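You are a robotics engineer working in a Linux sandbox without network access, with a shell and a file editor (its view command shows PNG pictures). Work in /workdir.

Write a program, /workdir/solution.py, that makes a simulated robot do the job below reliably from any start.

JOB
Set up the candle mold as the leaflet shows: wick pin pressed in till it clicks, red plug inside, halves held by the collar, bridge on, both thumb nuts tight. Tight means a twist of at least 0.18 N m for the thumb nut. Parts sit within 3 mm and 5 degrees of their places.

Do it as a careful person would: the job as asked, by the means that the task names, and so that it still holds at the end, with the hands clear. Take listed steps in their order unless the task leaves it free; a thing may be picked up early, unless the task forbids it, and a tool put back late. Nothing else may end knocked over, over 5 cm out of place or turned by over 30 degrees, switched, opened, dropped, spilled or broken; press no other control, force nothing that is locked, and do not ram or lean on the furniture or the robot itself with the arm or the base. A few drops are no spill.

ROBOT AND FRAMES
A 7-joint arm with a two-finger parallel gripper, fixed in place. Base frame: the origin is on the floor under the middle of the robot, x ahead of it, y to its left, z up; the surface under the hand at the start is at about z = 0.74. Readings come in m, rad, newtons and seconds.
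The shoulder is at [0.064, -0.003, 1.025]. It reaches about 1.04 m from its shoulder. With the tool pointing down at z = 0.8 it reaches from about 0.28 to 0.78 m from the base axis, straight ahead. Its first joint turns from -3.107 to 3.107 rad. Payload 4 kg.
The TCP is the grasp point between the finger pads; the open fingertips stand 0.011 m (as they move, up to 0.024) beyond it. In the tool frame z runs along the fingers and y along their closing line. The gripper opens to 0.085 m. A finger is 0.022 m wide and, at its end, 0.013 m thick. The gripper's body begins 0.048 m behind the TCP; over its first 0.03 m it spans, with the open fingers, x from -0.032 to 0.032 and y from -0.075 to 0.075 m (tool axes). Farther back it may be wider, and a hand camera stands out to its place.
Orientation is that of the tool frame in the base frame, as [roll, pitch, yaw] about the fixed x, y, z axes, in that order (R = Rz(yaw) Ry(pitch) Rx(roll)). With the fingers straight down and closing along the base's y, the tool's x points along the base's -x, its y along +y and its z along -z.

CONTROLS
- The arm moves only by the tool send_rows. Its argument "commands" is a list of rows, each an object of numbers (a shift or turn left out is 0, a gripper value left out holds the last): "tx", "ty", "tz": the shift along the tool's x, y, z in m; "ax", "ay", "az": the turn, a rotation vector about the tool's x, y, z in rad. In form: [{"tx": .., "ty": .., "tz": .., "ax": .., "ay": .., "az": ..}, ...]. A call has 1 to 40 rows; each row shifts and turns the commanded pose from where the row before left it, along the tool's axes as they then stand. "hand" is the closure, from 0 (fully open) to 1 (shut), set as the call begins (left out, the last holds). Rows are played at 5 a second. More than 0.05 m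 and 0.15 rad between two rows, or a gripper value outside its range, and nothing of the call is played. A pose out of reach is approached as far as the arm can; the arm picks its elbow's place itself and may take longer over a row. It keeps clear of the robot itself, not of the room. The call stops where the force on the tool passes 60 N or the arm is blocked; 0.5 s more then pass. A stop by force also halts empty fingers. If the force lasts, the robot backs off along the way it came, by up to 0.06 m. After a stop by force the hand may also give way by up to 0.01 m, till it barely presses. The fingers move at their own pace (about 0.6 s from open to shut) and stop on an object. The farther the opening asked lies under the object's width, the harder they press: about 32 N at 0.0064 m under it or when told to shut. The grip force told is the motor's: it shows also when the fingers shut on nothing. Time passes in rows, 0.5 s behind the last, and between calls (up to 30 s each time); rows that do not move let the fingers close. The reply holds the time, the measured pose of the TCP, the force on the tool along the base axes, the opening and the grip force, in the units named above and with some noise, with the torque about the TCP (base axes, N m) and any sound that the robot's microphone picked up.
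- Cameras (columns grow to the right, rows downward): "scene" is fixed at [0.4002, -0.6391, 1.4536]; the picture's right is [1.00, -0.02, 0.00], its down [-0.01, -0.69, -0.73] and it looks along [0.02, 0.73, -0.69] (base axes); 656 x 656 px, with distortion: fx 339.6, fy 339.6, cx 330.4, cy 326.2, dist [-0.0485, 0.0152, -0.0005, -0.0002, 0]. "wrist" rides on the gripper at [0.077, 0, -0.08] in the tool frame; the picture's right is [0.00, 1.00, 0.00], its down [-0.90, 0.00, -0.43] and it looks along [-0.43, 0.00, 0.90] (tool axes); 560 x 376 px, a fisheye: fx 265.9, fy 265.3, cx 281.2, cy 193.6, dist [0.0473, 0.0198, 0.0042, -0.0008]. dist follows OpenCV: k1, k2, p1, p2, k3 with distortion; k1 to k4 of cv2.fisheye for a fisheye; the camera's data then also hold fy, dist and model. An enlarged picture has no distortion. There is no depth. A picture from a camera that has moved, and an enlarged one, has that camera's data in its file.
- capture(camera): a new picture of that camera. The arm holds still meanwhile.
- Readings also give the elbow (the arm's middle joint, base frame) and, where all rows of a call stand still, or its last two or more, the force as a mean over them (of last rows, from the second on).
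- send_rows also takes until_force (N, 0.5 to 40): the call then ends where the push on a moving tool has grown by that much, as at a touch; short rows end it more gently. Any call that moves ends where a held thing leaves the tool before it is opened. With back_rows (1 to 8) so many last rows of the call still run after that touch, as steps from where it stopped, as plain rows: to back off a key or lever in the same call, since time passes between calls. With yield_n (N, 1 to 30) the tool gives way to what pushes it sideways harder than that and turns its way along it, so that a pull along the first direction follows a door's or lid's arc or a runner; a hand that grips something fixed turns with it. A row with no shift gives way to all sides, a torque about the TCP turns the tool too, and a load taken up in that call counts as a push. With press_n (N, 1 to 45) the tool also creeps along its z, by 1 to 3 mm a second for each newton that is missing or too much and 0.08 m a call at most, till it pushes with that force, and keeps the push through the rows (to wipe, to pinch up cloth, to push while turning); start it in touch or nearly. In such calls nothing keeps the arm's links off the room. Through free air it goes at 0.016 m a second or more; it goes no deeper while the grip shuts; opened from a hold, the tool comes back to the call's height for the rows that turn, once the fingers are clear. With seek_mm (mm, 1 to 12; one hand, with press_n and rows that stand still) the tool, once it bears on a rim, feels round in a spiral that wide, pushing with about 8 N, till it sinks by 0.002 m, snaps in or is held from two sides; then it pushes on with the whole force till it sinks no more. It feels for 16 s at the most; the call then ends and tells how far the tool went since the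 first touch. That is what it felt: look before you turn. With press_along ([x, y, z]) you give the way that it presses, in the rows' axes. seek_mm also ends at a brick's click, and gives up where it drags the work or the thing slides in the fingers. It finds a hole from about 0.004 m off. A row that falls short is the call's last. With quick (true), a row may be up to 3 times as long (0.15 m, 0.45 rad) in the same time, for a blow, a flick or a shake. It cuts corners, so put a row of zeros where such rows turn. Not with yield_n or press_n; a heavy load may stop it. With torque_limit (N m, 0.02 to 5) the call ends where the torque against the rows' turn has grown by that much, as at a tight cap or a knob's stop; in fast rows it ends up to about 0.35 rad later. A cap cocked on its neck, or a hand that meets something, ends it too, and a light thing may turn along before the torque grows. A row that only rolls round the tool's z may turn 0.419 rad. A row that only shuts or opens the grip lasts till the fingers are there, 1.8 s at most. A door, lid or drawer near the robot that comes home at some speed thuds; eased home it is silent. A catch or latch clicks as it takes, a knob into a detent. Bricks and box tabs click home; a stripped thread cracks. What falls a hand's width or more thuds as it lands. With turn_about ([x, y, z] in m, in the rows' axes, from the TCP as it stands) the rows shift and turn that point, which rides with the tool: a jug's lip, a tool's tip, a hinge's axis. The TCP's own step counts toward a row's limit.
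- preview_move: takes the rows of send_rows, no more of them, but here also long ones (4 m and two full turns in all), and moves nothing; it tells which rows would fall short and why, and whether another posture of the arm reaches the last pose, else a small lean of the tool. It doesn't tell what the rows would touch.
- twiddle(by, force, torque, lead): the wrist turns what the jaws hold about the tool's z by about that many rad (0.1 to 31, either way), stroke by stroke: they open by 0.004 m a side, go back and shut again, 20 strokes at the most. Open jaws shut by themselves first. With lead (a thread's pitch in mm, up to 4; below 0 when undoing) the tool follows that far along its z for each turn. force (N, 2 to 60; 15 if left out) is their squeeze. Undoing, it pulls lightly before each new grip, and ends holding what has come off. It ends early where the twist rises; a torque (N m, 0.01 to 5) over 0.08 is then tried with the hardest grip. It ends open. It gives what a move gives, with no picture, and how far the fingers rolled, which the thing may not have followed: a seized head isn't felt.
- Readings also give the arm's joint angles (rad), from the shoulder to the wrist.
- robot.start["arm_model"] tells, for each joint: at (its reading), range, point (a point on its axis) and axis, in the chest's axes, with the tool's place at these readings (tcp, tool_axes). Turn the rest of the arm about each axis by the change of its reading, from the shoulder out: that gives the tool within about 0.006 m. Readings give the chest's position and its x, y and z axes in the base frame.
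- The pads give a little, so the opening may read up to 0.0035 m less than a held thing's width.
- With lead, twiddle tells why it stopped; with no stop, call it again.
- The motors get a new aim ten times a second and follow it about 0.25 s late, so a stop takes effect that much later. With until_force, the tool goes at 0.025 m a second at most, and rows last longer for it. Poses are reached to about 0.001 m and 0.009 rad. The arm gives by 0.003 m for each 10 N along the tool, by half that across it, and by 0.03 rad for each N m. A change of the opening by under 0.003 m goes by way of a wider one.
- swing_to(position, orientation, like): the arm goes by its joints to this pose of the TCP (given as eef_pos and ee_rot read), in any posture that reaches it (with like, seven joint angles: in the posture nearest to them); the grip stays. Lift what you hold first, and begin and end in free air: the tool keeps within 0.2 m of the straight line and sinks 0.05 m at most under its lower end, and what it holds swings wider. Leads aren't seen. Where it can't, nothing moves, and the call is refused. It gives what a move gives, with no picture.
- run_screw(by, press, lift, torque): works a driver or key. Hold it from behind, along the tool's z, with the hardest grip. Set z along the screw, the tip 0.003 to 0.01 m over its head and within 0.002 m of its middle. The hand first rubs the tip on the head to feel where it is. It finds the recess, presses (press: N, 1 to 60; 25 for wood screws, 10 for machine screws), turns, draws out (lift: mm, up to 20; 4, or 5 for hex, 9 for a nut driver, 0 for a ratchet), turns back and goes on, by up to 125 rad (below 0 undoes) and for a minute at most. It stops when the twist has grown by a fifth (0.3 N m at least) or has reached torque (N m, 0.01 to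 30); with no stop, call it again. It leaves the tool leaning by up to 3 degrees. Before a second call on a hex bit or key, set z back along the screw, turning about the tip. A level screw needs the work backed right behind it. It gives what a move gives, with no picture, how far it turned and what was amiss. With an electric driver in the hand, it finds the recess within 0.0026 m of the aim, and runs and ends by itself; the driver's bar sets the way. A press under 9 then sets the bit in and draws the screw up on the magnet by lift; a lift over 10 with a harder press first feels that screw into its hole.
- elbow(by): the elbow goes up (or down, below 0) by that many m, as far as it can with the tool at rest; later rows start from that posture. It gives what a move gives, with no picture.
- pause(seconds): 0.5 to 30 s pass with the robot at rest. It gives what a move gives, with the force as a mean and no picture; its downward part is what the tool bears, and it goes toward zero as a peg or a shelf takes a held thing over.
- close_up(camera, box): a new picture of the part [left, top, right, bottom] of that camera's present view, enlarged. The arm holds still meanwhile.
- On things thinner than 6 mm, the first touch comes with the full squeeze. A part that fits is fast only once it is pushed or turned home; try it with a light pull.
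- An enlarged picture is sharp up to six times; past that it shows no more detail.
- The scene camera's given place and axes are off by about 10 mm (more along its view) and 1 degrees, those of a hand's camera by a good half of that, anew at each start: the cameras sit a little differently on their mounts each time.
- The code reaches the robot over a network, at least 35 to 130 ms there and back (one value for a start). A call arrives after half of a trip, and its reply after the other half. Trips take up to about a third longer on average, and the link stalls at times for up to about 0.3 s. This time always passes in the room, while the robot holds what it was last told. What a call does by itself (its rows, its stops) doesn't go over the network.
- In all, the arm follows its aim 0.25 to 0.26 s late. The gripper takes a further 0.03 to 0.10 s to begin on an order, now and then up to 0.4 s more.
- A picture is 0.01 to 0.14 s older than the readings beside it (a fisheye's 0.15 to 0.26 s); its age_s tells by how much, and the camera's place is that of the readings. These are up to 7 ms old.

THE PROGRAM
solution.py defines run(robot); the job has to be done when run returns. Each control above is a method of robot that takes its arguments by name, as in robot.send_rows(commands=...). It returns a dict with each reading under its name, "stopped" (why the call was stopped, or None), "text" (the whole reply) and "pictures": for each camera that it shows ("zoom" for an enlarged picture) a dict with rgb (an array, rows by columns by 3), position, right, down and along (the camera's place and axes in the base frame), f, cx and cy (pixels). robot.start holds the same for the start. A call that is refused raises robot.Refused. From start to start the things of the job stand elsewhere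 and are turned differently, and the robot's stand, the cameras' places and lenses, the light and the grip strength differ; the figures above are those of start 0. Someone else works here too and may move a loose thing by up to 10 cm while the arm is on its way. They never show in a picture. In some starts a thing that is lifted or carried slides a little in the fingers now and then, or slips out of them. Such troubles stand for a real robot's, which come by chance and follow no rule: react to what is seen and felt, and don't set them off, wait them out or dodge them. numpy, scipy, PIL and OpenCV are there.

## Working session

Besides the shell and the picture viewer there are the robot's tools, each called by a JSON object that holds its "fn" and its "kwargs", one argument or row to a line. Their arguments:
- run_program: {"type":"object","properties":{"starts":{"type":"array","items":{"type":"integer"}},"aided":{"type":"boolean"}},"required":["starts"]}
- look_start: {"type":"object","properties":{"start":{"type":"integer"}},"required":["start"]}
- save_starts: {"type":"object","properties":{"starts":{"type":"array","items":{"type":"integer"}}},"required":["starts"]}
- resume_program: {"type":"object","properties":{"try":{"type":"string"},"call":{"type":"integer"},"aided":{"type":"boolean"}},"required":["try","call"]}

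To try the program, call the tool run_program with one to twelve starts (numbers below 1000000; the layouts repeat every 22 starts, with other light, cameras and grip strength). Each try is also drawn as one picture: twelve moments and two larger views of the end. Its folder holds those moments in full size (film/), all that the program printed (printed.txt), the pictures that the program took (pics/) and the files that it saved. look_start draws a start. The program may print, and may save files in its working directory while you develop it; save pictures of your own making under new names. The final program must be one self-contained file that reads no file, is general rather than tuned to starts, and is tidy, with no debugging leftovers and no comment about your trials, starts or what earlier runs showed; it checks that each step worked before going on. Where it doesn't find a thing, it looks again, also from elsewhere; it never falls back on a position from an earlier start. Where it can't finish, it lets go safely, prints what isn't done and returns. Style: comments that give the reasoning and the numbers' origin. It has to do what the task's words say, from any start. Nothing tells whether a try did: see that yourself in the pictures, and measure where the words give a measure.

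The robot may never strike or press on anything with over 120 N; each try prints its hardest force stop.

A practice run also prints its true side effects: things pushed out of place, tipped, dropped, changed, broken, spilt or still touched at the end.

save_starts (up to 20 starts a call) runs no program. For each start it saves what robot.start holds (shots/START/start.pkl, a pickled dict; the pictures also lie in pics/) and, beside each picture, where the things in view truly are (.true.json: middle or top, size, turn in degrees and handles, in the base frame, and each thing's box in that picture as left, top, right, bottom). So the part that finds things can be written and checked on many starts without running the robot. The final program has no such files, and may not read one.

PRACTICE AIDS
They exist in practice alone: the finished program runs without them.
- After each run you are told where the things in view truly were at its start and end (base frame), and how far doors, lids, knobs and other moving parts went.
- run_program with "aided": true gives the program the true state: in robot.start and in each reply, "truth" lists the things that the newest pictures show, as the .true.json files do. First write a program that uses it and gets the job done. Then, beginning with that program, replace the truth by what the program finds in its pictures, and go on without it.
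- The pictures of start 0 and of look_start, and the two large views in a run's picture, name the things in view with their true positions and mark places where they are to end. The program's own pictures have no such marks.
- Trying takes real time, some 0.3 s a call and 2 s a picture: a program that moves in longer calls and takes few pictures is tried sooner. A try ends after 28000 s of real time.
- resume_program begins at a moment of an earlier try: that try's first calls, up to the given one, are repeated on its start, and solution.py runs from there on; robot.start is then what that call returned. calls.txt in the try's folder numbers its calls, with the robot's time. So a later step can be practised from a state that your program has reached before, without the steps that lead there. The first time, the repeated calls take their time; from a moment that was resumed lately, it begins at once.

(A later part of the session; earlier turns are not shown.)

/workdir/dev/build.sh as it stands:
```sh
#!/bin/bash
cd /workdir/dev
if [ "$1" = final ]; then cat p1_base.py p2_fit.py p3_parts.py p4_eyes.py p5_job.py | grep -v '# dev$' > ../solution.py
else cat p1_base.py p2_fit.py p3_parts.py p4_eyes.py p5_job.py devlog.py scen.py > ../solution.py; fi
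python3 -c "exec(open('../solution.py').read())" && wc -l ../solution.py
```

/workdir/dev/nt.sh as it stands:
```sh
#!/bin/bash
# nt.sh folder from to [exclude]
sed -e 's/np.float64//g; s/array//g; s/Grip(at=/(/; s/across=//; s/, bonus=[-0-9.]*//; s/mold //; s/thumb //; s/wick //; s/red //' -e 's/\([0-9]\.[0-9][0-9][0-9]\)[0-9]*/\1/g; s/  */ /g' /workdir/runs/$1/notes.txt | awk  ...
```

{"fn": "run_program", "kwargs": {
  "starts": [76,77,78,79],
  "aided": true
}}

```text
start 76: the program ran to its end; ended at 3565 s after 1440 calls; force stops 0; side effects: none; picture: runs/026_start76/film.png
truly, at the start (base frame, m): mold plug middle [0.533, 0.234, 0.749], turned 18.0 degrees; mold half middle [0.732, 0.092, 0.78], turned -15.0 degrees; mold half middle [0.628, 0.368, 0.78], turned -146.0 degrees; mold collar middle [0.461, 0.112, 0.749], turned 109.0 degrees; wick bridge middle [0.73, -0.074, 0.746], turned -175.0 degrees; wick pin middle [0.709, 0.356, 0.804], turned 180.0 degrees; thumb nut middle [0.578, -0.117, 0.748], turned 39.0 degrees; thumb nut middle [0.633, -0.128, 0.748], turned -132.0 degrees; mold foot middle [0.64, 0.12, 0.799], turned -90.0 degrees
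truly, at the end (base frame, m): mold plug middle [0.64, 0.119, 0.765], turned 7.0 degrees; mold half middle [0.602, 0.429, 0.751], turned 150.0 degrees; mold half middle [0.632, 0.144, 0.797], turned 101.0 degrees; mold collar middle [0.461, 0.112, 0.749], turned 109.0 degrees; wick bridge middle [0.73, -0.074, 0.746], turned -175.0 degrees; wick pin middle [0.639, 0.118, 0.803], turned 170.0 degrees; thumb nut middle [0.578, -0.117, 0.748], turned 39.0 degrees; thumb nut middle [0.633, -0.128, 0.748], turned -132.0 degrees; mold foot middle [0.64, 0.12, 0.799], turned -90.0 degrees
press the pin in: the pin doesn't click into its hole
stand the first half: the mold half slipped out of the fingers
stand the first half: the mold half slipped out of the fingers
stand the first half: something is in the way
stand the first half: something is in the way
stand the first half: the mold half slipped out of the fingers
stand the first half: something is in the way
stand the first half: the mold half slipped out of the fingers
stand the first half: the fingers missed the mold half
stand the first half: the mold half slipped out of the fingers
stand the first half: the mold half slipped out of the fingers
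stand the first half: something is in the way
stand the first half: the mold half slipped out of the fingers
stand the first half: the mold half slipped out of the fingers
Not done: stand the first half; stand the second half; slide the collar on; lay the bridge on; start the first nut; start the second nut

start 77: the program ran to its end; ended at 1471 s after 772 calls; force stops 0; side effects: none; picture: runs/026_start77/film.png
truly, at the start (base frame, m): mold plug middle [0.427, 0.203, 0.749], turned 29.0 degrees; mold half middle [0.673, 0.33, 0.78], turned 106.0 degrees; mold half middle [0.747, 0.173, 0.78], turned 92.0 degrees; mold collar middle [0.485, 0.089, 0.749], turned 15.0 degrees; wick bridge middle [0.746, 0.042, 0.746], turned -68.0 degrees; wick pin middle [0.709, 0.406, 0.804], turned 180.0 degrees; thumb nut middle [0.642, 0.027, 0.748], turned -138.0 degrees; thumb nut middle [0.559, 0.0, 0.748], turned -66.0 degrees; mold foot middle [0.64, 0.17, 0.799], turned -90.0 degrees; clay wheel bead middle [0.58, -0.235, 0.748], turned -70.0 degrees
truly, at the end (base frame, m): mold plug middle [0.64, 0.17, 0.765], turned -24.0 degrees; mold half middle [0.64, 0.182, 0.796], turned 90.0 degrees; mold half middle [0.64, 0.159, 0.796], turned -90.0 degrees; mold collar middle [0.64, 0.17, 0.813], turned -12.0 degrees; wick bridge middle [0.64, 0.169, 0.842], turned -90.0 degrees; wick pin middle [0.64, 0.17, 0.803], turned -110.0 degrees; thumb nut middle [0.64, 0.118, 0.862], turned -155.0 degrees; thumb nut middle [0.64, 0.222, 0.862], turned -82.0 degrees; mold foot middle [0.64, 0.17, 0.799], turned -90.0 degrees; clay wheel bead middle [0.58, -0.235, 0.748], turned -70.0 degrees; clay bowl bead middle [0.67, -0.235, 0.751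], turned -70.0 degrees
press the pin in: the wick pin slipped out of the fingers
put the plug on: the red plug slipped out of the fingers
put the plug on: the red plug slipped out of the fingers
stand the first half: the mold half slipped out of the fingers
stand the first half: the mold half slipped out of the fingers
stand the second half: the mold half slipped out of the fingers
start the first nut: the thumb nut slipped out of the fingers
The mold is set up.

start 78: the program ran to its end; ended at 1199 s after 603 calls; force stops 0; side effects: none; picture: runs/026_start78/film.png
truly, at the start (base frame, m): mold plug middle [0.559, 0.143, 0.749], turned 154.0 degrees; mold half middle [0.752, 0.08, 0.78], turned 131.0 degrees; mold half middle [0.471, 0.101, 0.78], turned -153.0 degrees; mold collar middle [0.52, -0.073, 0.749], turned -54.0 degrees; wick bridge middle [0.767, -0.043, 0.746], turned -108.0 degrees; wick pin middle [0.708, 0.256, 0.804], turned 180.0 degrees; thumb nut middle [0.611, -0.259, 0.748], turned -150.0 degrees; thumb nut middle [0.594, -0.196, 0.748], turned 93.0 degrees; mold foot middle [0.64, 0.02, 0.799], turned -90.0 degrees
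truly, at the end (base frame, m): mold plug middle [0.64, 0.02, 0.765], turned 158.0 degrees; mold half middle [0.64, 0.009, 0.796], turned -89.0 degrees; mold half middle [0.64, 0.032, 0.796], turned 91.0 degrees; mold collar middle [0.639, 0.02, 0.813], turned -67.0 degrees; wick bridge middle [0.641, 0.02, 0.842], turned -90.0 degrees; wick pin middle [0.64, 0.02, 0.803], turned 79.0 degrees; thumb nut middle [0.64, 0.072, 0.862], turned -147.0 degrees; thumb nut middle [0.64, -0.032, 0.862], turned 54.0 degrees; mold foot middle [0.64, 0.02, 0.799], turned -90.0 degrees; clay wheel bead middle [0.58, -0.385, 0.748], turned -70.0 degrees
press the pin in: the wick pin slipped out of the fingers
press the pin in: the wick pin slipped out of the fingers
press the pin in: the fingers missed the wick pin
slide the collar on: the collar slipped out of the fingers
start the first nut: the thumb nut slipped out of the fingers
The mold is set up.

start 79: the program ran to its end; ended at 871 s after 482 calls; force stops 0; side effects: none; picture: runs/026_start79/film.png
truly, at the start (base frame, m): mold plug middle [0.457, 0.172, 0.749], turned 102.0 degrees; mold half middle [0.741, 0.134, 0.78], turned 29.0 degrees; mold half middle [0.437, 0.353, 0.78], turned 70.0 degrees; mold collar middle [0.44, -0.01, 0.749], turned 173.0 degrees; wick bridge middle [0.707, -0.053, 0.746], turned 0.0 degrees; wick pin middle [0.709, 0.356, 0.804], turned 180.0 degrees; thumb nut middle [0.423, -0.118, 0.748], turned -15.0 degrees; thumb nut middle [0.716, -0.135, 0.748], turned -100.0 degrees; mold foot middle [0.64, 0.12, 0.799], turned -90.0 degrees
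truly, at the end (base frame, m): mold half middle [0.639, 0.109, 0.796], turned -90.0 degrees; mold half middle [0.64, 0.132, 0.796], turned 90.0 degrees; mold collar middle [0.64, 0.121, 0.813], turned 153.0 degrees; wick bridge middle [0.639, 0.12, 0.842], turned -90.0 degrees; wick pin middle [0.64, 0.12, 0.803], turned 125.0 degrees; thumb nut middle [0.64, 0.172, 0.862], turned -42.0 degrees; thumb nut middle [0.64, 0.068, 0.862], turned -98.0 degrees; mold foot middle [0.64, 0.12, 0.799], turned -90.0 degrees; clay wheel bead middle [0.58, -0.285, 0.748], turned -70.0 degrees; clay bowl bead middle [0.67, -0.285, 0.751], turned -70.0 degrees
press the pin in: the wick pin slipped out of the fingers
start the first nut: the thumb nut slipped out of the fingers
The mold is set up.
```

```bash
cd /workdir; dev/nt.sh 026_start76 0 110 'search|views|] step|spot|foot|sight|tip|feel|sits|calib'; dev/nt.sh 026_start76 150 800 'search|views|] step|spot|foot|hold|sight|tip|feel|sits|traces|setback.*slipped' | cut -c1-140 | head -75
```

```text
[28 t=56] take pin 0.006 [0.71 0.36 0.75] tilt -0.500 ((0, 0, 0.091), ([0., 1., 0.]), width=0.005) None
[43 t=90] shut pin 0.006
[48 t=97] hold pin 0.975 0.975 [0.05 0.12 0. ] [ 0.11 -0.03 0. ] | err [ 1.1 0.5 -0.9] tilt 0.2/0
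[54 t=108] hold pin 0.875 0.875 [0.38 0.08 0. ] [ 0.15 -0.24 0. ] | err [ 0.8 0.5 -0.8] tilt 0.8/1
[58 t=113] pin [0. 0. 0.] [-0.53 -0.64 0.61] [0.2, 0.2, 0.1]
[59 t=113] hold pin 0.812 0.812 [-0.81 0.08 0. ] [0.01 0.51 0. ] | err [ 0.6 1. -0.8] tilt 0.8/1
[64 t=119] pin [0. 0. 0.] [ 0.13 0.61 -1.3 ] [-0.4, 0.3, -0.1]
[65 t=119] hold pin 0.787 0.812 [-1.68 0.05 0.02] [0.05 1.05 0. ] | err [0.2 0.6 0.2] tilt 1.0/0
[70 t=125] pin [-0.87 -0.5 0. ] [-0.7 -0.73 -1.57] [1.5, -0.1, -0.8]
[71 t=125] hold pin 0.762 0.762 [-0.09 -0.17 0. ] [-0.13 0.06 -0. ] | err [ 0.3 -0. 1.2] tilt 0.5/1
[77 t=132] pin [ 0. -1. 0.] [-0.72 -1.02 0.64] [0.9, 0.1, -0.7]
[78 t=132] hold pin 0.762 0.762 [0.47 0.01 0. ] [ 0.02 -0.29 0. ] | err [0.5 0.5 1.2] tilt 0.5/2
[81 t=136] pin [ 0.87 -0.5 0. ] [-0.25 -0.53 -0.59] [-0.6, 1.1, -0.9]
[82 t=136] hold pin 0.750 0.750 [-0.27 0.14 0. ] [ 0.07 0.17 -0. ] | err [-0. 0.1 2.2] tilt 0.3/1
[85 t=139] pin [0.87 0.5 0. ] [2.5 0.41 2.94] [0.1, 0.1, -0.1]
[86 t=139] hold pin 0.775 0.775 [-1.22 0.03 0.01] [0.04 0.77 0. ] | err [ 0.3 -0.4 -0.8] tilt 0.8/1
[92 t=146] pin [0. 1. 0.] [ 0.1 1.01 -0.08] [-0.5, -0.2, 0.5]
[93 t=146] hold pin 0.713 0.725 [-2.22 0.23 0.03] [0.17 1.39 0. ] | err [ 0.1 -1.4 -0.8] tilt 1.2/2
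[96 t=149] pin [-0.87 0.5 0. ] [-0.68 0.29 -0.03] [0.1, 0.3, 0.7]
[97 t=149] hold pin 0.738 0.713 [-1.33 -0.32 0.01] [-0.29 0.83 0. ] | err [-0.5 -1.6 -0.8] tilt 0.9/3
[100 t=153] pin [-1.85 -0.77 0. ] [-2.35 -0.64 -0.24] [0.6, -0.3, -0.1]
[101 t=153] hold pin 0.600 0.600 [-0.04 -0.24 0. ] [-0.21 0.03 0. ] | err [-0. -1.4 -0.8] tilt 0.2/5
[104 t=157] pin [-0.77 -1.85 0. ] [-1.68 -1.48 0.05] [-0.2, 0.4, 0.8]
[105 t=157] hold pin 0.662 0.662 [0.83 0.08 0. ] [ 0.02 -0.52 -0. ] | err [-0.1 -0.5 -0.8] tilt 0.5/4
[152 t=211] pin [0. 0. 0.] [ 0. 0.17 -3.46] [0.0, 0.4, -0.3]
 !! [153 t=213] ['heard: snap']
[153 t=213] pressed 20 -0.026 [-0.5, 0.4, 6.8] True
[175 t=248] take plug 0.008 [0.53 0.23 0.74] tilt 0.000 ((0, 0, 0.015), ([0., 1., 0.]), width=0.037) None
[191 t=270] shut plug 0.037
[220 t=308] take half 0.010 [0.64 0.38 0.74] tilt 0.000 ((0.003, 0, 0.064), ([0., 1., 0.]), width=0.045) None
[231 t=324] shut half 0.046
 ## drop ['half', 'present', -1, 0.65] at [0.64 0.12 0.95]
[274 t=398] located half 0.575 0.410 [-0.52 -0.05 0.85] | err [-0. 0.1 -0.6] tilt 31.8/32
[274 t=398] take half 0.001 [0.64 0.11 0.79] tilt -0.000 ((0.003, 0, 0.064), ([0., 1., 0.]), width=0.045) [0. 0. 1.]
[284 t=435] shut half 0.046
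[290 t=458] take half 0.011 [0.58 0.29 0.74] tilt 0.000 ((0.003, 0, 0.064), ([0., 1., 0.]), width=0.045) None
[302 t=474] shut half 0.046
 ## drop ['half', 'present', -1, 0.96] at [0.64 0.15 0.95]
[345 t=544] located half 0.373 0.190 [-0.37 -0.1 0.92] | err [-0.2 0.4 0.3] tilt 22.5/22
[355 t=578] located half 0.398 0.170 [-0.35 -0.11 0.93] | err [ 0.3 0.8 -0.3] tilt 21.5/22
[366 t=613] located half 0.320 0.250 [-0.38 -0.09 0.92] | err [-0.5 -0.5 -0.2] tilt 23.3/22
[377 t=647] located half 0.403 0.390 [-0.38 -0.1 0.92] | err [ 0.2 -0.1 0.9] tilt 23.2/22
[388 t=683] located half 0.388 0.210 [-0.37 -0.1 0.92] | err [-0. 0.2 0.3] tilt 22.8/22
[399 t=718] located half 0.319 0.220 [-0.29 -0.16 0.94] | err [0.7 1.6 1. ] tilt 19.5/22
[399 t=718] take half 0.010 [0.72 0.1 0.74] tilt 0.000 ((0.003, 0, 0.064), ([0., 1., 0.]), width=0.045) None
[410 t=746] shut half 0.046
[421 t=766] setback stand the first half something is in the way
[463 t=849] located half 0.373 0.190 [-0.36 -0.1 0.93] | err [0.2 0.3 0.3] tilt 22.2/22
[473 t=886] located half 0.397 0.160 [-0.35 -0.1 0.93] | err [ 0.2 0.8 -0.5] tilt 21.4/22
[484 t=922] located half 0.323 0.220 [-0.38 -0.09 0.92] | err [ 0.1 -0.2 0.1] tilt 22.9/22
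[495 t=956] located half 0.356 0.290 [-0.38 -0.1 0.92] | err [0.3 0.1 1.1] tilt 23.2/22
[505 t=991] located half 0.342 0.220 [-0.33 -0.13 0.94] | err [0.7 1.3 0.1] tilt 20.5/22
[505 t=991] take half 0.009 [0.59 0.29 0.74] tilt 0.000 ((0.003, 0, 0.064), ([0., 1., 0.]), width=0.045) None
[516 t=1027] shut half 0.046
[526 t=1038] setback stand the first half something is in the way
[566 t=1121] located half 0.391 0.210 [-0.37 -0.1 0.92] | err [ 0.2 -0. 0.3] tilt 22.7/22
[576 t=1158] located half 0.392 0.160 [-0.34 -0.11 0.94] | err [ 0.2 1.3 -0.2] tilt 20.7/22
[588 t=1197] located half 0.322 0.230 [-0.38 -0.08 0.92] | err [-0.4 -0.5 -0.3] tilt 23.1/22
[598 t=1235] located half 0.398 0.360 [-0.39 -0.1 0.92] | err [ 0.3 -0.1 1.1] tilt 23.5/22
[608 t=1271] located half 0.330 0.210 [-0.31 -0.15 0.94] | err [0.7 1.5 0.1] tilt 20.2/22
[608 t=1271] take half 0.009 [0.59 0.29 0.74] tilt 0.000 ((0.003, 0, 0.064), ([0., 1., 0.]), width=0.045) None
[618 t=1303] shut half 0.046
 !! [620 t=1305] ['STOP stopped in row 6: the held thing left the tool; the commanded pose is now the measuone']
[655 t=1366] located half 0.834 1.330 [-0.99 0.1 -0.03] | err [-0.3 0.4 1.2] tilt 91.5/90
[665 t=1401] located half 0.000 -0.000 [ 0.57 -0.78 0.26] | err [-46.6 67.7 -17.6] tilt 74.9/22
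[675 t=1432] located half 0.000 -0.000 [ 0.76 -0.64 -0.12] | err [-55. 320.3 16.5] tilt 97.2/90
[685 t=1463] located half 0.386 0.200 [-0.37 -0.1 0.92] | err [-0.1 0.2 0.1] tilt 22.7/22
[696 t=1496] located half 0.000 -0.000 [0.96 0.12 0.25] | err [ 52.1 49.7 -23.6] tilt 75.4/22
[696 t=1496] take half -0.008 [0.58 0.28 0.76] tilt 0.000 ((0.002, 0, 0.03), ([-0., -1., -0.]), width=0.061) [-1. 0. -0.]
[702 t=1518] shut half 0.062
[718 t=1562] located half 0.886 1.330 [-0.99 0.1 -0.02] | err [0.1 0.1 1. ] tilt 91.0/90
[718 t=1562] take half -0.002 [0.61 0.26 0.76] tilt 1.000 ((0.003, 0, 0.064), ([0., 1., 0.]), width=0.045) [0. 0. 1.]
[724 t=1593] shut half 0.046
[730 t=1618] take half 0.011 [0.58 0.38 0.74] tilt 0.000 ((0.003, 0, 0.064), ([0., 1., 0.]), width=0.045) None
[740 t=1631] shut half 0.046
[753 t=1646] setback stand the first half something is in the way
[795 t=1727] located half 0.380 0.190 [-0.37 -0.09 0.93] | err [0. 0.1 0.5] tilt 22.3/22
```

```bash
cd /workdir; ls; ls dev; wc -l dev/p*.py; cat build.sh; cat dev/scen.py
```

```text
dev
pics
runs
shots
solution.py
start0
an1.py
an2.py
ba1.py
ba2.py
build.sh
c1.py
calib.pkl
calls.py
data.py
devlog.py
drops.py
e1.py
e10.py
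e11.py
e12.py
e2.py
e3.py
e4.py
e5.py
e6.py
e7.py
e8.py
e9.py
ed.py
exp_drop.py
f1.py
f2.py
f3.py
f4.py
last.sh
lay.py
meas.py
mock.py
mock2.py
mock3.py
mont.py
nt.sh
p1_base.py
p2_fit.py
p3_parts.py
p4_eyes.py
p5_job.py
p5_job_v1.py
scen.py
sum.py
t1.py
t2.py
t3.py
t4.py
t5.py
t6.py
t7.py
tr1.py
v1
v1.py
v2
v2.py
v3.py
v4.py
vis0.py
x0.py
x005_cam.pkl
x005_eef.pkl
x1.py
   179 dev/p1_base.py
   100 dev/p2_fit.py
   282 dev/p3_parts.py
   260 dev/p4_eyes.py
   747 dev/p5_job.py
   499 dev/p5_job_v1.py
  2067 total
def _scenario(rng):
    STEPS[:]=[s for s in STEPS if s.kind]
    names=[k.name for k in (Pin,Plug,Half,Collar,Bridge,Nut)]
    for k in rng.choice(6,5,p=np.array([1.5,1,2,1.5,1.5,2])/9.5):
        ph=[('check_foot',0),('check_foot',1),('present',2),('present',3),('bring',0),('bring',2),('set_down',1)][rng.choice(7,p=[.1,.3,.25,.1,.12,.08,.05])]
        _INJ.append([names[k],*ph,round(rng.uniform(.3,1),2)])
    note('inject',str(_INJ))cat: build.sh: No such file or directory
```

```bash
cd /workdir; cat dev/p1_base.py
```

```text
"""Sets up the candle mold: pin, plug, two halves, collar, bridge, two thumb nuts."""
from collections import Counter, namedtuple
from itertools import product

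import cv2
import numpy as np
from scipy.optimize import least_squares, minimize
from scipy.spatial import ConvexHull, cKDTree
from scipy.spatial.transform import Rotation

X, Y, Z = np.eye(3)
inv, norm = np.linalg.inv, np.linalg.norm


# ---------------------------------------------------------------- poses (4 x 4)

def pose(at=(0, 0, 0), turn=(0, 0, 0)):
    """The pose with its origin at `at`, turned by a rotation vector."""
    T = np.eye(4)
    T[:3, :3], T[:3, 3] = Rotation.from_rotvec(turn).as_matrix(), at
    return T


def placed(T, at):
    """The pose turned like T with its origin at `at`."""
    return pose(at - T[:3, 3]) @ T


def apply(T, points):
    return points @ T[:3, :3].T + T[:3, 3]


def rotvec(T):
    return Rotation.from_matrix(T[:3, :3]).as_rotvec()


def upending(direction):
    """The shortest turn that makes a direction point upward."""
    return pose(turn=Rotation.align_vectors([Z], [direction])[0].as_rotvec())


def hand(yaw, tilt=0.0):
    """Fingers down with the camera towards `yaw`; a tilt leans their tips that way too."""
    return pose(turn=yaw * Z) @ pose(turn=np.pi * X) @ pose(turn=tilt * Y)


def heading(T):
    """The yaw of a hand pose, read off its closing line, which a tilt leaves alone."""
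    return np.arctan2(T[0, 1], -T[1, 1])


def levelled(T):
    return placed(hand(heading(T)), T[:3, 3])


def wrap(angle):
    return (angle + np.pi) % (2 * np.pi) - np.pi


# ---------------------------------------------------------------- the arm

# From the arm model: first axis at shoulder height; upper arm, forearm, wrist to TCP.
SHOULDER, UPPER, FORE, WRIST = np.array([0.06, 0.0, 1.025]), 0.4208, 0.3144, 0.3095
REACH = 0.728           # the stretched arm's 0.735 m, less a slightly bent elbow
OPEN = 0.085


def azimuth(point):
    return np.arctan2(point[1], point[0] - SHOULDER[0])


def posture(T):
    """Shoulder-to-wrist span, bend of the wrist and last joint for a pose, elbow up."""
    wrist = T[:3, 3] - WRIST * T[:3, 2]
    span, az = norm(wrist - SHOULDER), azimuth(wrist)
    elbow = np.arccos(np.clip((span**2 - UPPER**2 - FORE**2) / (2 * UPPER * FORE), -1, 1))
    rise = np.arcsin((wrist - SHOULDER)[2] / span) - np.arctan2(
        UPPER * np.sin(elbow), FORE + UPPER * np.cos(elbow))
    forearm = np.array([np.cos(rise) * np.cos(az), np.cos(rise) * np.sin(az), np.sin(rise)])
    hinge = np.cross(forearm, T[:3, 2])
    bend = np.arccos(forearm @ T[:3, 2]) * np.sign(hinge @ [-np.sin(az), np.cos(az), 0])
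    return span, bend, np.arctan2(hinge @ T[:3, 0], -hinge @ T[:3, 1])


def reachable(T):
    """Within reach, the wrist bent clear of its flip, the joints short of their stops."""
    span, bend, roll = posture(T)
    return 0.27 < span < REACH and 0.3 < bend < 2.0 and abs(roll) < 2.85


def drawn_in(T):
    """T, moved towards the robot as far as it lies out of reach."""
    arm = T[:3, 3] - WRIST * T[:3, 2] - SHOULDER
    over = norm(arm[:2]) - np.sqrt((REACH - 0.002)**2 - arm[2]**2)
    return pose(-max(over, 0) * arm * [1, 1, 0] / norm(arm[:2])) @ T


def fingertip(width):
    """How far the tips stand beyond the TCP: they swing on links 57.5 mm long."""
    return -0.033 + np.sqrt(0.0575**2 - (width / 2 - 0.0057)**2)


class Arm:
    def __init__(self, robot):
        self.robot, self.clicked = robot, False
        self.read(robot.start if "eef_pos" in robot.start else robot.pause(seconds=0.5))

    def read(self, reply):
        """Takes in a reply, and tells why the call was stopped."""
        self.reply, self.width = reply, reply["gripper_width"]
        self.tool = pose(reply["eef_pos"], Rotation.from_euler("xyz", reply["ee_rot"]).as_rotvec())
        sound = reply["text"].partition("heard:")[2].partition("\n")[0]
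        self.clicked |= "snap" in sound or "click" in sound
        return reply["stopped"] or ""

    def go(self, *way, step=0.04, still=0, **options):
        """Straight lines through the poses; `still` rows of rest follow. Tells why it stopped."""
        rows, now = [], self.tool
        for goal in way:
            shift, turn = goal[:3, 3] - now[:3, 3], rotvec(inv(now) @ goal)
            count = int(max(norm(shift) / step, norm(turn) / 0.14)) + 1
            for _ in range(count):
                row = [*(shift / count @ now[:3, :3]), *(turn / count)]
                rows.append(dict(zip(("tx", "ty", "tz", "ax", "ay", "az"), map(float, row))))
                now = now @ pose(row[:3], row[3:])
        rows += [{"tx": 0.0}] * still
        for first in range(0, len(rows), 40):
            if stop := self.read(self.robot.send_rows(commands=rows[first:first + 40], **options)):
                return stop
        return ""

    def sweep(self, goal):
        """Poses from here to a goal that turn the way which keeps the last joint off its stop."""
        start = self.tool
        wanted = (posture(goal)[2] - self.reply["joint angles"][6]
                  + azimuth(goal[:3, 3]) - azimuth(start[:3, 3]))
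        swing = wanted + wrap(heading(goal) - heading(start) - wanted)
        rest = rotvec(inv(start) @ pose(turn=-swing * Z) @ goal)
        shift = goal[:3, 3] - start[:3, 3]
        count = int(max(norm(shift) / 0.04, (abs(swing) + norm(rest)) / 0.135)) + 1
        return [placed(pose(turn=t * swing * Z) @ start @ pose(turn=t * rest),
                       start[:3, 3] + t * shift) for t in np.arange(1, count + 1) / count]

    def grip(self, width):
        self.go(still=3, hand=closure(width))


def closure(width):
    return float(np.clip(1 - width / OPEN, 0, 1))


# ---------------------------------------------------------------- the hand's camera

MOUNT = pose([0.077, 0, -0.0794]) @ pose(turn=np.pi / 2 * Z) @ pose(turn=-0.445 * X)


def looking_at(point, distance, yaw, tilt):
    """The hand pose that shows a point 0.15 rad above the picture's middle, off the fingers."""
    T = hand(yaw, tilt)
    return placed(T, point - apply(T @ MOUNT, distance * np.array([0, -0.149, 0.989])))


class View:
    """One picture of the hand's camera, with the tool's pose at that moment."""

    def __init__(self, picture, tool):
        self.rgb = cv2.GaussianBlur(picture["rgb"].astype(np.float32), (0, 0), 0.8)
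        self.tool, self.fisheye = tool, picture.get("dist")
        self.focal = np.array([picture["f"], picture.get("fy", picture["f"])])
        self.middle = np.array([picture["cx"], picture["cy"]])

    def project(self, points):
        """Pixels of points given in the camera's frame."""
        flat = points[..., :2] / np.maximum(points[..., 2:], 1e-3)
        if self.fisheye is not None:
            r = norm(flat, axis=-1, keepdims=True) + 1e-9
            angle = np.arctan(r)
            flat = flat / r * angle * np.polyval([*self.fisheye[::-1], 1], angle**2)
        return self.middle + self.focal * flat
```

```bash
cd /workdir; cat dev/p2_fit.py dev/p3_parts.py
```

```text
# ---------------------------------------------------------------- outlines and their fit
# An outline is an array with a row for each point: place, direction (the inside lies to its
# left, seen from above) and the RGB weights that are higher inside than outside.

BLUE, RED, YELLOW, WHITE = (-1, 0, 1), (1, -1, 0), (0, 1.3, -1.3), (-0.4, 0, 1)
BRASS, DARK, ANY = (0.3, 0, -1), (-0.7, -0.3, 0), (0, 0, 0)


def arc(radius, z, colour, at=(0, 0), span=np.pi, count=40):
    """A level arc that reaches `span` to either side of +x; a radius below 0 makes it a hole."""
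    a = span * ((np.arange(count) + 0.5) * 2 / count - 1)
    out = np.c_[np.cos(a), np.sin(a), 0 * a]
    return np.c_[np.r_[at, z] + abs(radius) * out, np.sign(radius) * np.cross(Z, out),
                 np.tile(colour, (count, 1))]


def line(a, b, colour, count):
    t = (np.arange(count)[:, None] + 0.5) / count
    along = np.subtract(b, a)
    return np.c_[a + t * along, np.tile([*along / norm(along), *colour], (count, 1))]


def box(x0, x1, y0, y1, z, colour, spacing):
    corners = np.array([(x0, y0, z), (x1, y0, z), (x1, y1, z), (x0, y1, z), (x0, y0, z)])
    return np.vstack([line(a, b, colour, int(norm(b - a) / spacing) + 2)
                      for a, b in zip(corners, corners[1:])])


def far(edges, eye, side=1):
    """The top edges whose wall faces away from the eye: they stand against the background."""
    wall = np.cross(edges[:, 3:6], Z)
    return edges[side * ((eye - edges[:, :3]) * wall).sum(1) < 0]


def prism(top, bottom, eye):
    """The silhouette of upright walls: their top on the far side, their bottom on the near."""
    low = top.copy()
    low[:, 2] = bottom
    return np.vstack([far(top, eye), far(low, eye, -1)])


def match(view, seen, edges, reach):
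    """For an outline at pose `seen` in the camera's frame: the strongest edge across each point.

    Gives the points that have one, its pixel, its normal scaled to metres per pixel, and how
    many points lie in the picture at all.
    """
    points = apply(seen, edges[:, :3])
    pixel = view.project(points)
    inside = ((pixel > 2) & (pixel < np.array(view.rgb.shape[1::-1]) - 3)).all(1)
    if not inside.any():
        return np.zeros((0, 3)), np.zeros((0, 2)), np.zeros((0, 2)), 0
    edges, points, pixel = edges[inside], points[inside], pixel[inside]
    along = view.project(apply(seen, edges[:, :3] + 1e-4 * edges[:, 3:6])) - pixel
    normal = np.c_[-along[:, 1], along[:, 0]] / norm(along, axis=1, keepdims=True)
    scale = points[:, 2:] / view.focal[0]
    limit = max(2.5, reach / np.median(scale))
    steps = np.arange(-limit - 1.5, limit + 1.6, 0.5)
    probe = (pixel[:, None] + steps[:, None] * normal[:, None]).astype(np.float32)
    profile = cv2.remap(view.rgb, probe, None, cv2.INTER_CUBIC, borderMode=cv2.BORDER_REPLICATE)
    change = profile[:, :-4] - profile[:, 4:]
    weights = edges[:, None, 6:]
    strength = np.where(weights.any(2), (change * weights).sum(2), norm(change, axis=2) / 2)
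    best, each = strength[:, 1:-1].argmax(1) + 1, np.arange(len(edges))
    before, peak, after = (strength[each, best + k] for k in (-1, 0, 1))
    offset = steps[best + 2] + 0.25 * (before - after) / np.minimum(before - 2 * peak + after, -1e-6)
    good = (peak > 5) & (peak >= before) & (peak >= after)    # the grain is 2 to 3 grey levels
    found = pixel + offset[:, None] * normal
    return edges[good, :3], found[good], (normal * scale)[good], len(edges)


def fit(views, outline, model, spread, reaches):
    """Fits parameters, of the given prior spread about 0, so that an outline meets the pictures.

    model(parameters, view) is the outline's pose in that camera's frame. Each round looks for
    edges within the next of the `reaches`. Gives the parameters and the share of the outline
    that ends within 0.3 mm of an edge.
    """
    free, values = np.flatnonzero(spread), np.zeros(len(spread))
    for reach in reaches:
        poses = [model(values, view) for view in views]
        matches = [match(view, seen, outline(inv(seen)[:3, 3]), reach)
                   for view, seen in zip(views, poses)]

        def gaps(guess):
            values[free] = guess * np.take(spread, free)
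            return np.concatenate([
                ((view.project(apply(model(values, view), points)) - found) * normal).sum(1)
                for view, (points, found, normal, _) in zip(views, matches)])

        def cost(guess):
            # Cauchy's loss lets stray edges go; neighbours err alike, so 4 points count as one.
            gap = gaps(guess) / (reach / 5)
            return np.r_[guess, np.sign(gap) * np.sqrt(np.log1p(gap**2)) * reach / 5 / 0.0002]

        best = least_squares(cost, values[free] / np.take(spread, free), max_nfev=12).x
        share = (abs(gaps(best)) < 0.0003).sum() / max(sum(m[3] for m in matches), 1)
    return values, share


# ---------------------------------------------------------------- the parts
# Sizes are measured on enlarged pictures and by the fingers. A part's frame lies in the middle
# of its underside, the foot's on top of its plate with the posts along y.

PLATE, POST, SHOULDERS, STUDS = 0.0155, 0.052, 0.080, 0.1025
PIN_DEPTH = 0.011
ROUND = np.radians(np.arange(0, 360, 10))

# The middle of the pads, their closing line, the opening that they read, and a merit of its own.
Grip = namedtuple("Grip", "at across width bonus", defaults=(0.0,))


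def both_ways(at, across, width, bonus=0.0):
    return [Grip(at, side * np.array(across), width, bonus) for side in (1, -1)]


def turned(profile, angles=np.arange(16) * np.pi / 8, y=0):
    """The corners of a profile of (radius, z) in mm, turned about an upright axis."""
    return np.array([(r * np.cos(a), r * np.sin(a) + y, z) for r, z in profile for a in angles]) / 1e3


def block(*spans):
    return np.array(list(product(*spans))) / 1e3


def wall(inner, outer, height, span, count):
    angles = np.linspace(-span, span, 2 * count + 1)
    return [turned(product((inner, outer), (0, height)), angles[k:k + 3])
            for k in range(0, 2 * count, 2)]


class Part:
    """A kind of part. Each has a name, a height, the size of a picture that holds it, and:

    pieces: convex solids that make it up       marks: edges to search for when it stands upright
    outline(eye): edges to measure it by        held, seated: those that show in the hand, in place
    grips: those in which it can be put on      catches: others, to shift it or to stand it up
    """
    turns = [0]         # the yaws to search in
    alike = ROUND       # the turns that leave it the same
    flips = False       # whether it is the same upside down
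    tilts = [0.0]       # of the hand that puts it on
    play = np.array([0.003, 0.0005, 0.002, 0.01, 0.04, 0.02])    # its shifts and turns in the hand
    catches, last_grips, skirt = [], None, np.zeros((0, 3))

    def __init_subclass__(cls):
        """Fills the pieces with a cloud of points 5 mm apart, to keep the hand away from."""
        cls.corners = np.vstack(cls.pieces)
        between = np.vstack([(t * piece + (1 - t) * piece[:, None]).reshape(-1, 3)
                             for piece in cls.pieces for t in np.linspace(0, 0.5, 12)])
        spaced = np.unique(between // 0.005, axis=0, return_index=True)[1]
        cls.cloud = np.vstack([cls.corners, between[spaced], cls.skirt])

    @classmethod
    def held(cls, eye):
        return cls.outline(eye)

    seated = held


class Foot(Part):
    name, height, size = "foot", STUDS, 0.22
    turns = np.radians(np.arange(-90, 90, 4))
    # The posts alone can hide a part; the plate and its ring are low.
    pieces = [turned([(r, 0), (r, z)], y=y) for y in (-52, 52) for r, z in ((6, 80), (2.5, 102.5))]
    marks = box(-0.05, 0.05, -0.075, 0.075, 0, BLUE, 0.004)
    skirt = np.vstack([marks[:, :3], turned([(23.8, 6.5), (29.4, 6.5)], ROUND)])
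    studs = np.vstack([arc(radius, z, ANY, (0, y), count=14) for y in (-POST, POST)
                       for radius, z in ((0.002, STUDS), (0.0056, SHOULDERS))])

    @staticmethod
    def plate(eye):
        return far(Foot.marks, eye)

    @staticmethod
    def outline(eye):
        return np.vstack([Foot.plate(eye), Foot.studs])


class Pin(Part):
    name, height, size, colour = "wick pin", 0.115, 0.15, YELLOW
    pieces = [turned([(1.8, 0), (2.5, 1), (2.5, 110), (0.8, 115)])]
    marks = np.vstack([arc(0.0025, z, BRASS, count=12) for z in np.linspace(0.03, 0.105, 5)])
    grips = [Grip((0, 0, 0.0915), Y, 0.005)]
    catches = [Grip((0, 0, z), Y, 0.005) for z in (0.06, 0.03)]
    tilts = [-0.5, -0.65]       # so the hand reaches farther and sees the pin from the side
    # A picture can't tell a slide along the pin from a swing of its end; a touch tells the slide.
    play = np.array([0, 0.0005, 0, 0.02, 0.03, 0])

    @staticmethod
    def sides(eye, low, high):
        side = np.cross(Z, eye) / norm(eye[:2]) * 0.0025
        return np.vstack([line(side + low * Z, side + high * Z, BRASS, 30),
                          line(high * Z - side, low * Z - side, BRASS, 30)])

    @staticmethod
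    def outline(eye):
        return Pin.sides(eye, 0.018, 0.107)

    @staticmethod
    def held(eye):
        return np.vstack([Pin.sides(eye, 0.002, 0.07), far(arc(0.0025, 0.0005, BRASS), eye, -1)])

    @staticmethod
    def upper_end(eye):
        return Pin.sides(eye, 0.07, 0.107)


class Plug(Part):
    name, height, size, colour, flips = "red plug", 0.018, 0.07, RED, True
    pieces = [turned([(16.5, 0), (18.5, 2), (18.5, 16), (16.5, 18)])]
    marks = arc(0.0184, 0.0154, RED, count=60)
    hole = arc(-0.0031, 0.0165, ANY, count=16)
    grips = [Grip((0, 0, 0.015), Y, 0.037)]
    catches = both_ways((0, 0, 0.009), Z, 0.018)

    @staticmethod
    def outline(eye):
        return np.vstack([prism(Plug.marks, 0.002, eye), far(Plug.hole, eye)])


class Half(Part):
    """Its x points from the middle of the round to the apex of the wall."""
    name, height, size, colour = "mold half", 0.080, 0.12, WHITE
    turns, alike = ROUND, [0]
    pieces = wall(19.5, 22.8, 80, np.pi / 2, 5) + [
        block((0.5, 3.5), (side * 22, side * 30.6), (0, 47.3)) for side in (-1, 1)]
    marks = np.vstack([arc(radius, 0.080, WHITE, span=1.53) for radius in (0.0228, -0.0192)])
    edges = np.vstack([marks, box(0.0005, 0.0035, 0.0235, 0.0306, 0.0473, WHITE, 0.002),
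                       box(0.0005, 0.0035, -0.0306, -0.0235, 0.0473, WHITE, 0.002),
                       line((0.0004, 0.0226, 0.080), (0.0004, 0.0194, 0.080), WHITE, 5),
                       line((0.0004, -0.0194, 0.080), (0.0004, -0.0226, 0.080), WHITE, 5)])
    # Above the flanges; the camera sees more of it from the hollow side. The last is held half a
    # finger behind the split, so that the fingers pass the one in place.
    grips, last_grips = ([Grip((x, 0, 0.064), Y, 0.0457, 0.003), Grip((x, 0, 0.064), -Y, 0.0457)]
                         for x in (0.003, 0.0115))
    # By the flanges; askew, as it lies rocked over on its back; by the wall.
    catches = both_ways((0.002, 0, 0.03), Y, 0.061)
    catches += [grip for a in (-0.6, -0.3, 0.3, 0.6) for grip in both_ways(
        (0.004, 0.011 * np.sin(a), 0.064), (-np.sin(a), np.cos(a), 0), 0.044, -0.003 * abs(a))]
    catches += [grip for a in np.linspace(-0.9, 0.9, 7) for grip in both_ways(
        (0.019 * np.cos(a), 0.019 * np.sin(a), 0.068), (np.cos(a), np.sin(a), 0), 0.009)]

    @staticmethod
    def outline(eye):
        return Half.edges

    @staticmethod
    def held(eye):
        """Under the hand the rim mirrors the dark gripper, and may be darker than what's behind."""
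        return np.c_[Half.edges[:, :6], Half.edges[:, 6:] * (Half.edges[:, 2:3] < 0.05)]


class Collar(Part):
    name, height, size, colour, flips = "collar", 0.018, 0.09, YELLOW, True
    pieces = wall(23.8, 29, 18, np.pi, 12)
    rim = arc(0.029, 0.0175, YELLOW, count=60)
    marks = np.vstack([rim, arc(-0.0235, 0.0165, YELLOW)])
    grips = [Grip((0, 0, 0.013), Y, 0.058)]
    catches = both_ways((0.0255, 0, 0.013), X, 0.008) + both_ways((0.026, 0, 0.009), Z, 0.018)

    @staticmethod
    def outline(eye):
        return prism(Collar.marks, 0.001, eye)

    @staticmethod
    def seated(eye):
        return prism(Collar.rim, 0.001, eye)


class Bridge(Part):
    name, height, size, colour, flips = "bridge", 0.012, 0.18, DARK, True
    turns, alike = Foot.turns, [0, np.pi]
    pieces = [block((-66, 66), (-10, 10), (0, 12))]
    marks = box(-0.066, 0.066, -0.01, 0.01, 0.0115, DARK, 0.004)
    holes = np.vstack([arc(-0.0035, 0.012, ANY, (x, 0), count=12) for x in (-POST, 0, POST)])
    grips = [Grip((0, 0, 0.011), Y, 0.020)]
    catches = [grip for x in (-0.04, 0, 0.04) for across, width in ((Y, 0.020), (Z, 0.012))
               for grip in both_ways((x, 0, 0.006), across, width)]

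    @staticmethod
    def outline(eye):
        return np.vstack([prism(Bridge.marks, 0.0005, eye), Bridge.holes])


class Nut(Part):
    name, height, size, colour = "thumb nut", 0.016, 0.06, YELLOW
    pieces = [turned([(7.2, 0), (7.2, 6)]), turned([(13, 6), (14, 7), (14, 15), (13, 16)])]
    # The top mirrors the lamps, at times to white; the dark hole tells it from the beads.
    marks = np.vstack([arc(0.0135, 0.013, YELLOW), arc(0.003, 0.014, DARK, count=12)])
    grips = [Grip((0, 0, 0.0135), Y, 0.0278)]
    catches = both_ways((0, 0, 0.008), Z, 0.016)

    @staticmethod
    def outline(eye):
        return np.vstack([arc(0.01295, 0.016, ANY), arc(-0.00437, 0.016, ANY, count=20)])


class Thing:
    """A part of some kind at a pose."""

    def __init__(self, kind, at, inspected=False):
        self.kind, self.pose, self.inspected = kind, at, inspected

    def cloud(self):
        return apply(self.pose, self.kind.cloud)

    def middle(self):
        return self.cloud().mean(0)

    def upright(self):
        return self.pose[2, 2] > 0.995


# ---------------------------------------------------------------- the hand on a part

# Tilted back farther, the camera meets the table; forward, the gripper's body does. The range
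# is just over a quarter turn, which stands a lying part up.
BACK, FORWARD = -0.6, 1.0


def opening(grip):
    """8.5 mm to spare at each finger, and room for the camera to see between them."""
    return max(grip.width + 0.017, 0.028)


def gripping(part, grip, tilt):
    """The tool's pose for a grip on the part at this pose; the pads' middle is 8 mm up the tips."""
    y = part[:3, :3] @ grip.across
    tool = hand(np.arctan2(y[0], -y[1])) @ pose(turn=-np.arcsin(y[2]) * X) @ pose(turn=tilt * Y)
    return placed(tool, apply(part, np.array(grip.at))) @ pose((0.008 - fingertip(grip.width)) * Z)


def tilt_of(grasp, up):
    """The hand's tilt once the direction `up` of the part that it holds so points upward."""
    return np.arctan2(grasp[:3, 0] @ up, -grasp[:3, 2] @ up)


def rests(kind, grasp, up):
    """The ways to lay a part down from a grasp, as (quarter turns still due, what points up)."""
    across = grasp[:3, 1]
    side = np.cross(Z, across)
    ups = [up] if kind is Pin else [Z, -Z, up]
    if norm(side) > 0.5 and kind is not Bridge:
        ups[-1:] = side / norm(side), -side / norm(side)
    for up in ups:
        if abs(across @ up) < 0.4 and BACK - 0.01 < tilt_of(grasp, up) < FORWARD + 0.01:
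            yield 1 - (abs(up[2]) if kind.flips else up[2]), up


def off_the_table(kind, grasp, width, ups):
    """The grasp, shifted till the fingertips stay 0.8 mm over the underside either way up."""
    tips = np.array([(x, 0, fingertip(width)) for x in (-0.011, 0.011)])
    for up in ups:
        short = (kind.corners @ up).min() + 0.0008 - (apply(grasp, tips) @ up).min()
        grasp = pose(max(short, 0) * up) @ grasp
    return grasp


def hand_blocks(width):
    """The half of the hand at y > 0, as boxes from their lowest to their highest corner."""
    side, tip = width / 2, fingertip(width)
    return np.array([((-0.011, side, tip - 0.037), (0.011, side + 0.016, tip)),     # finger
                     ((-0.02, -0.02, -0.06), (0.02, side + 0.034, tip - 0.037)),     # its links
                     ((-0.038, -0.02, -0.2), (0.038, 0.075, -0.045)),                # body
                     ((-0.06, -0.02, -0.2), (0.095, 0.03, -0.065))])                 # plug, camera


def hand_corners(width):
    corners = np.vstack([list(product(*box.T)) for box in hand_blocks(width)])
    return np.vstack([corners, corners * (1, -1, 1)])


def clearance(tool, width, tops):
    """The room that the hand has, coming straight down to a pose between things with these tops."""
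    columns = (tops - np.arange(0, 0.12, 0.01)[:, None, None] * Z).reshape(-1, 3)
    points = apply(inv(tool), columns[columns[:, 2] > tool[2, 3] - 0.04]).T
    points[1] = abs(points[1])
    return min(np.maximum(low - points, points - high).max(0).min(initial=1)
               for low, high in hand_blocks(width)[..., None])
```

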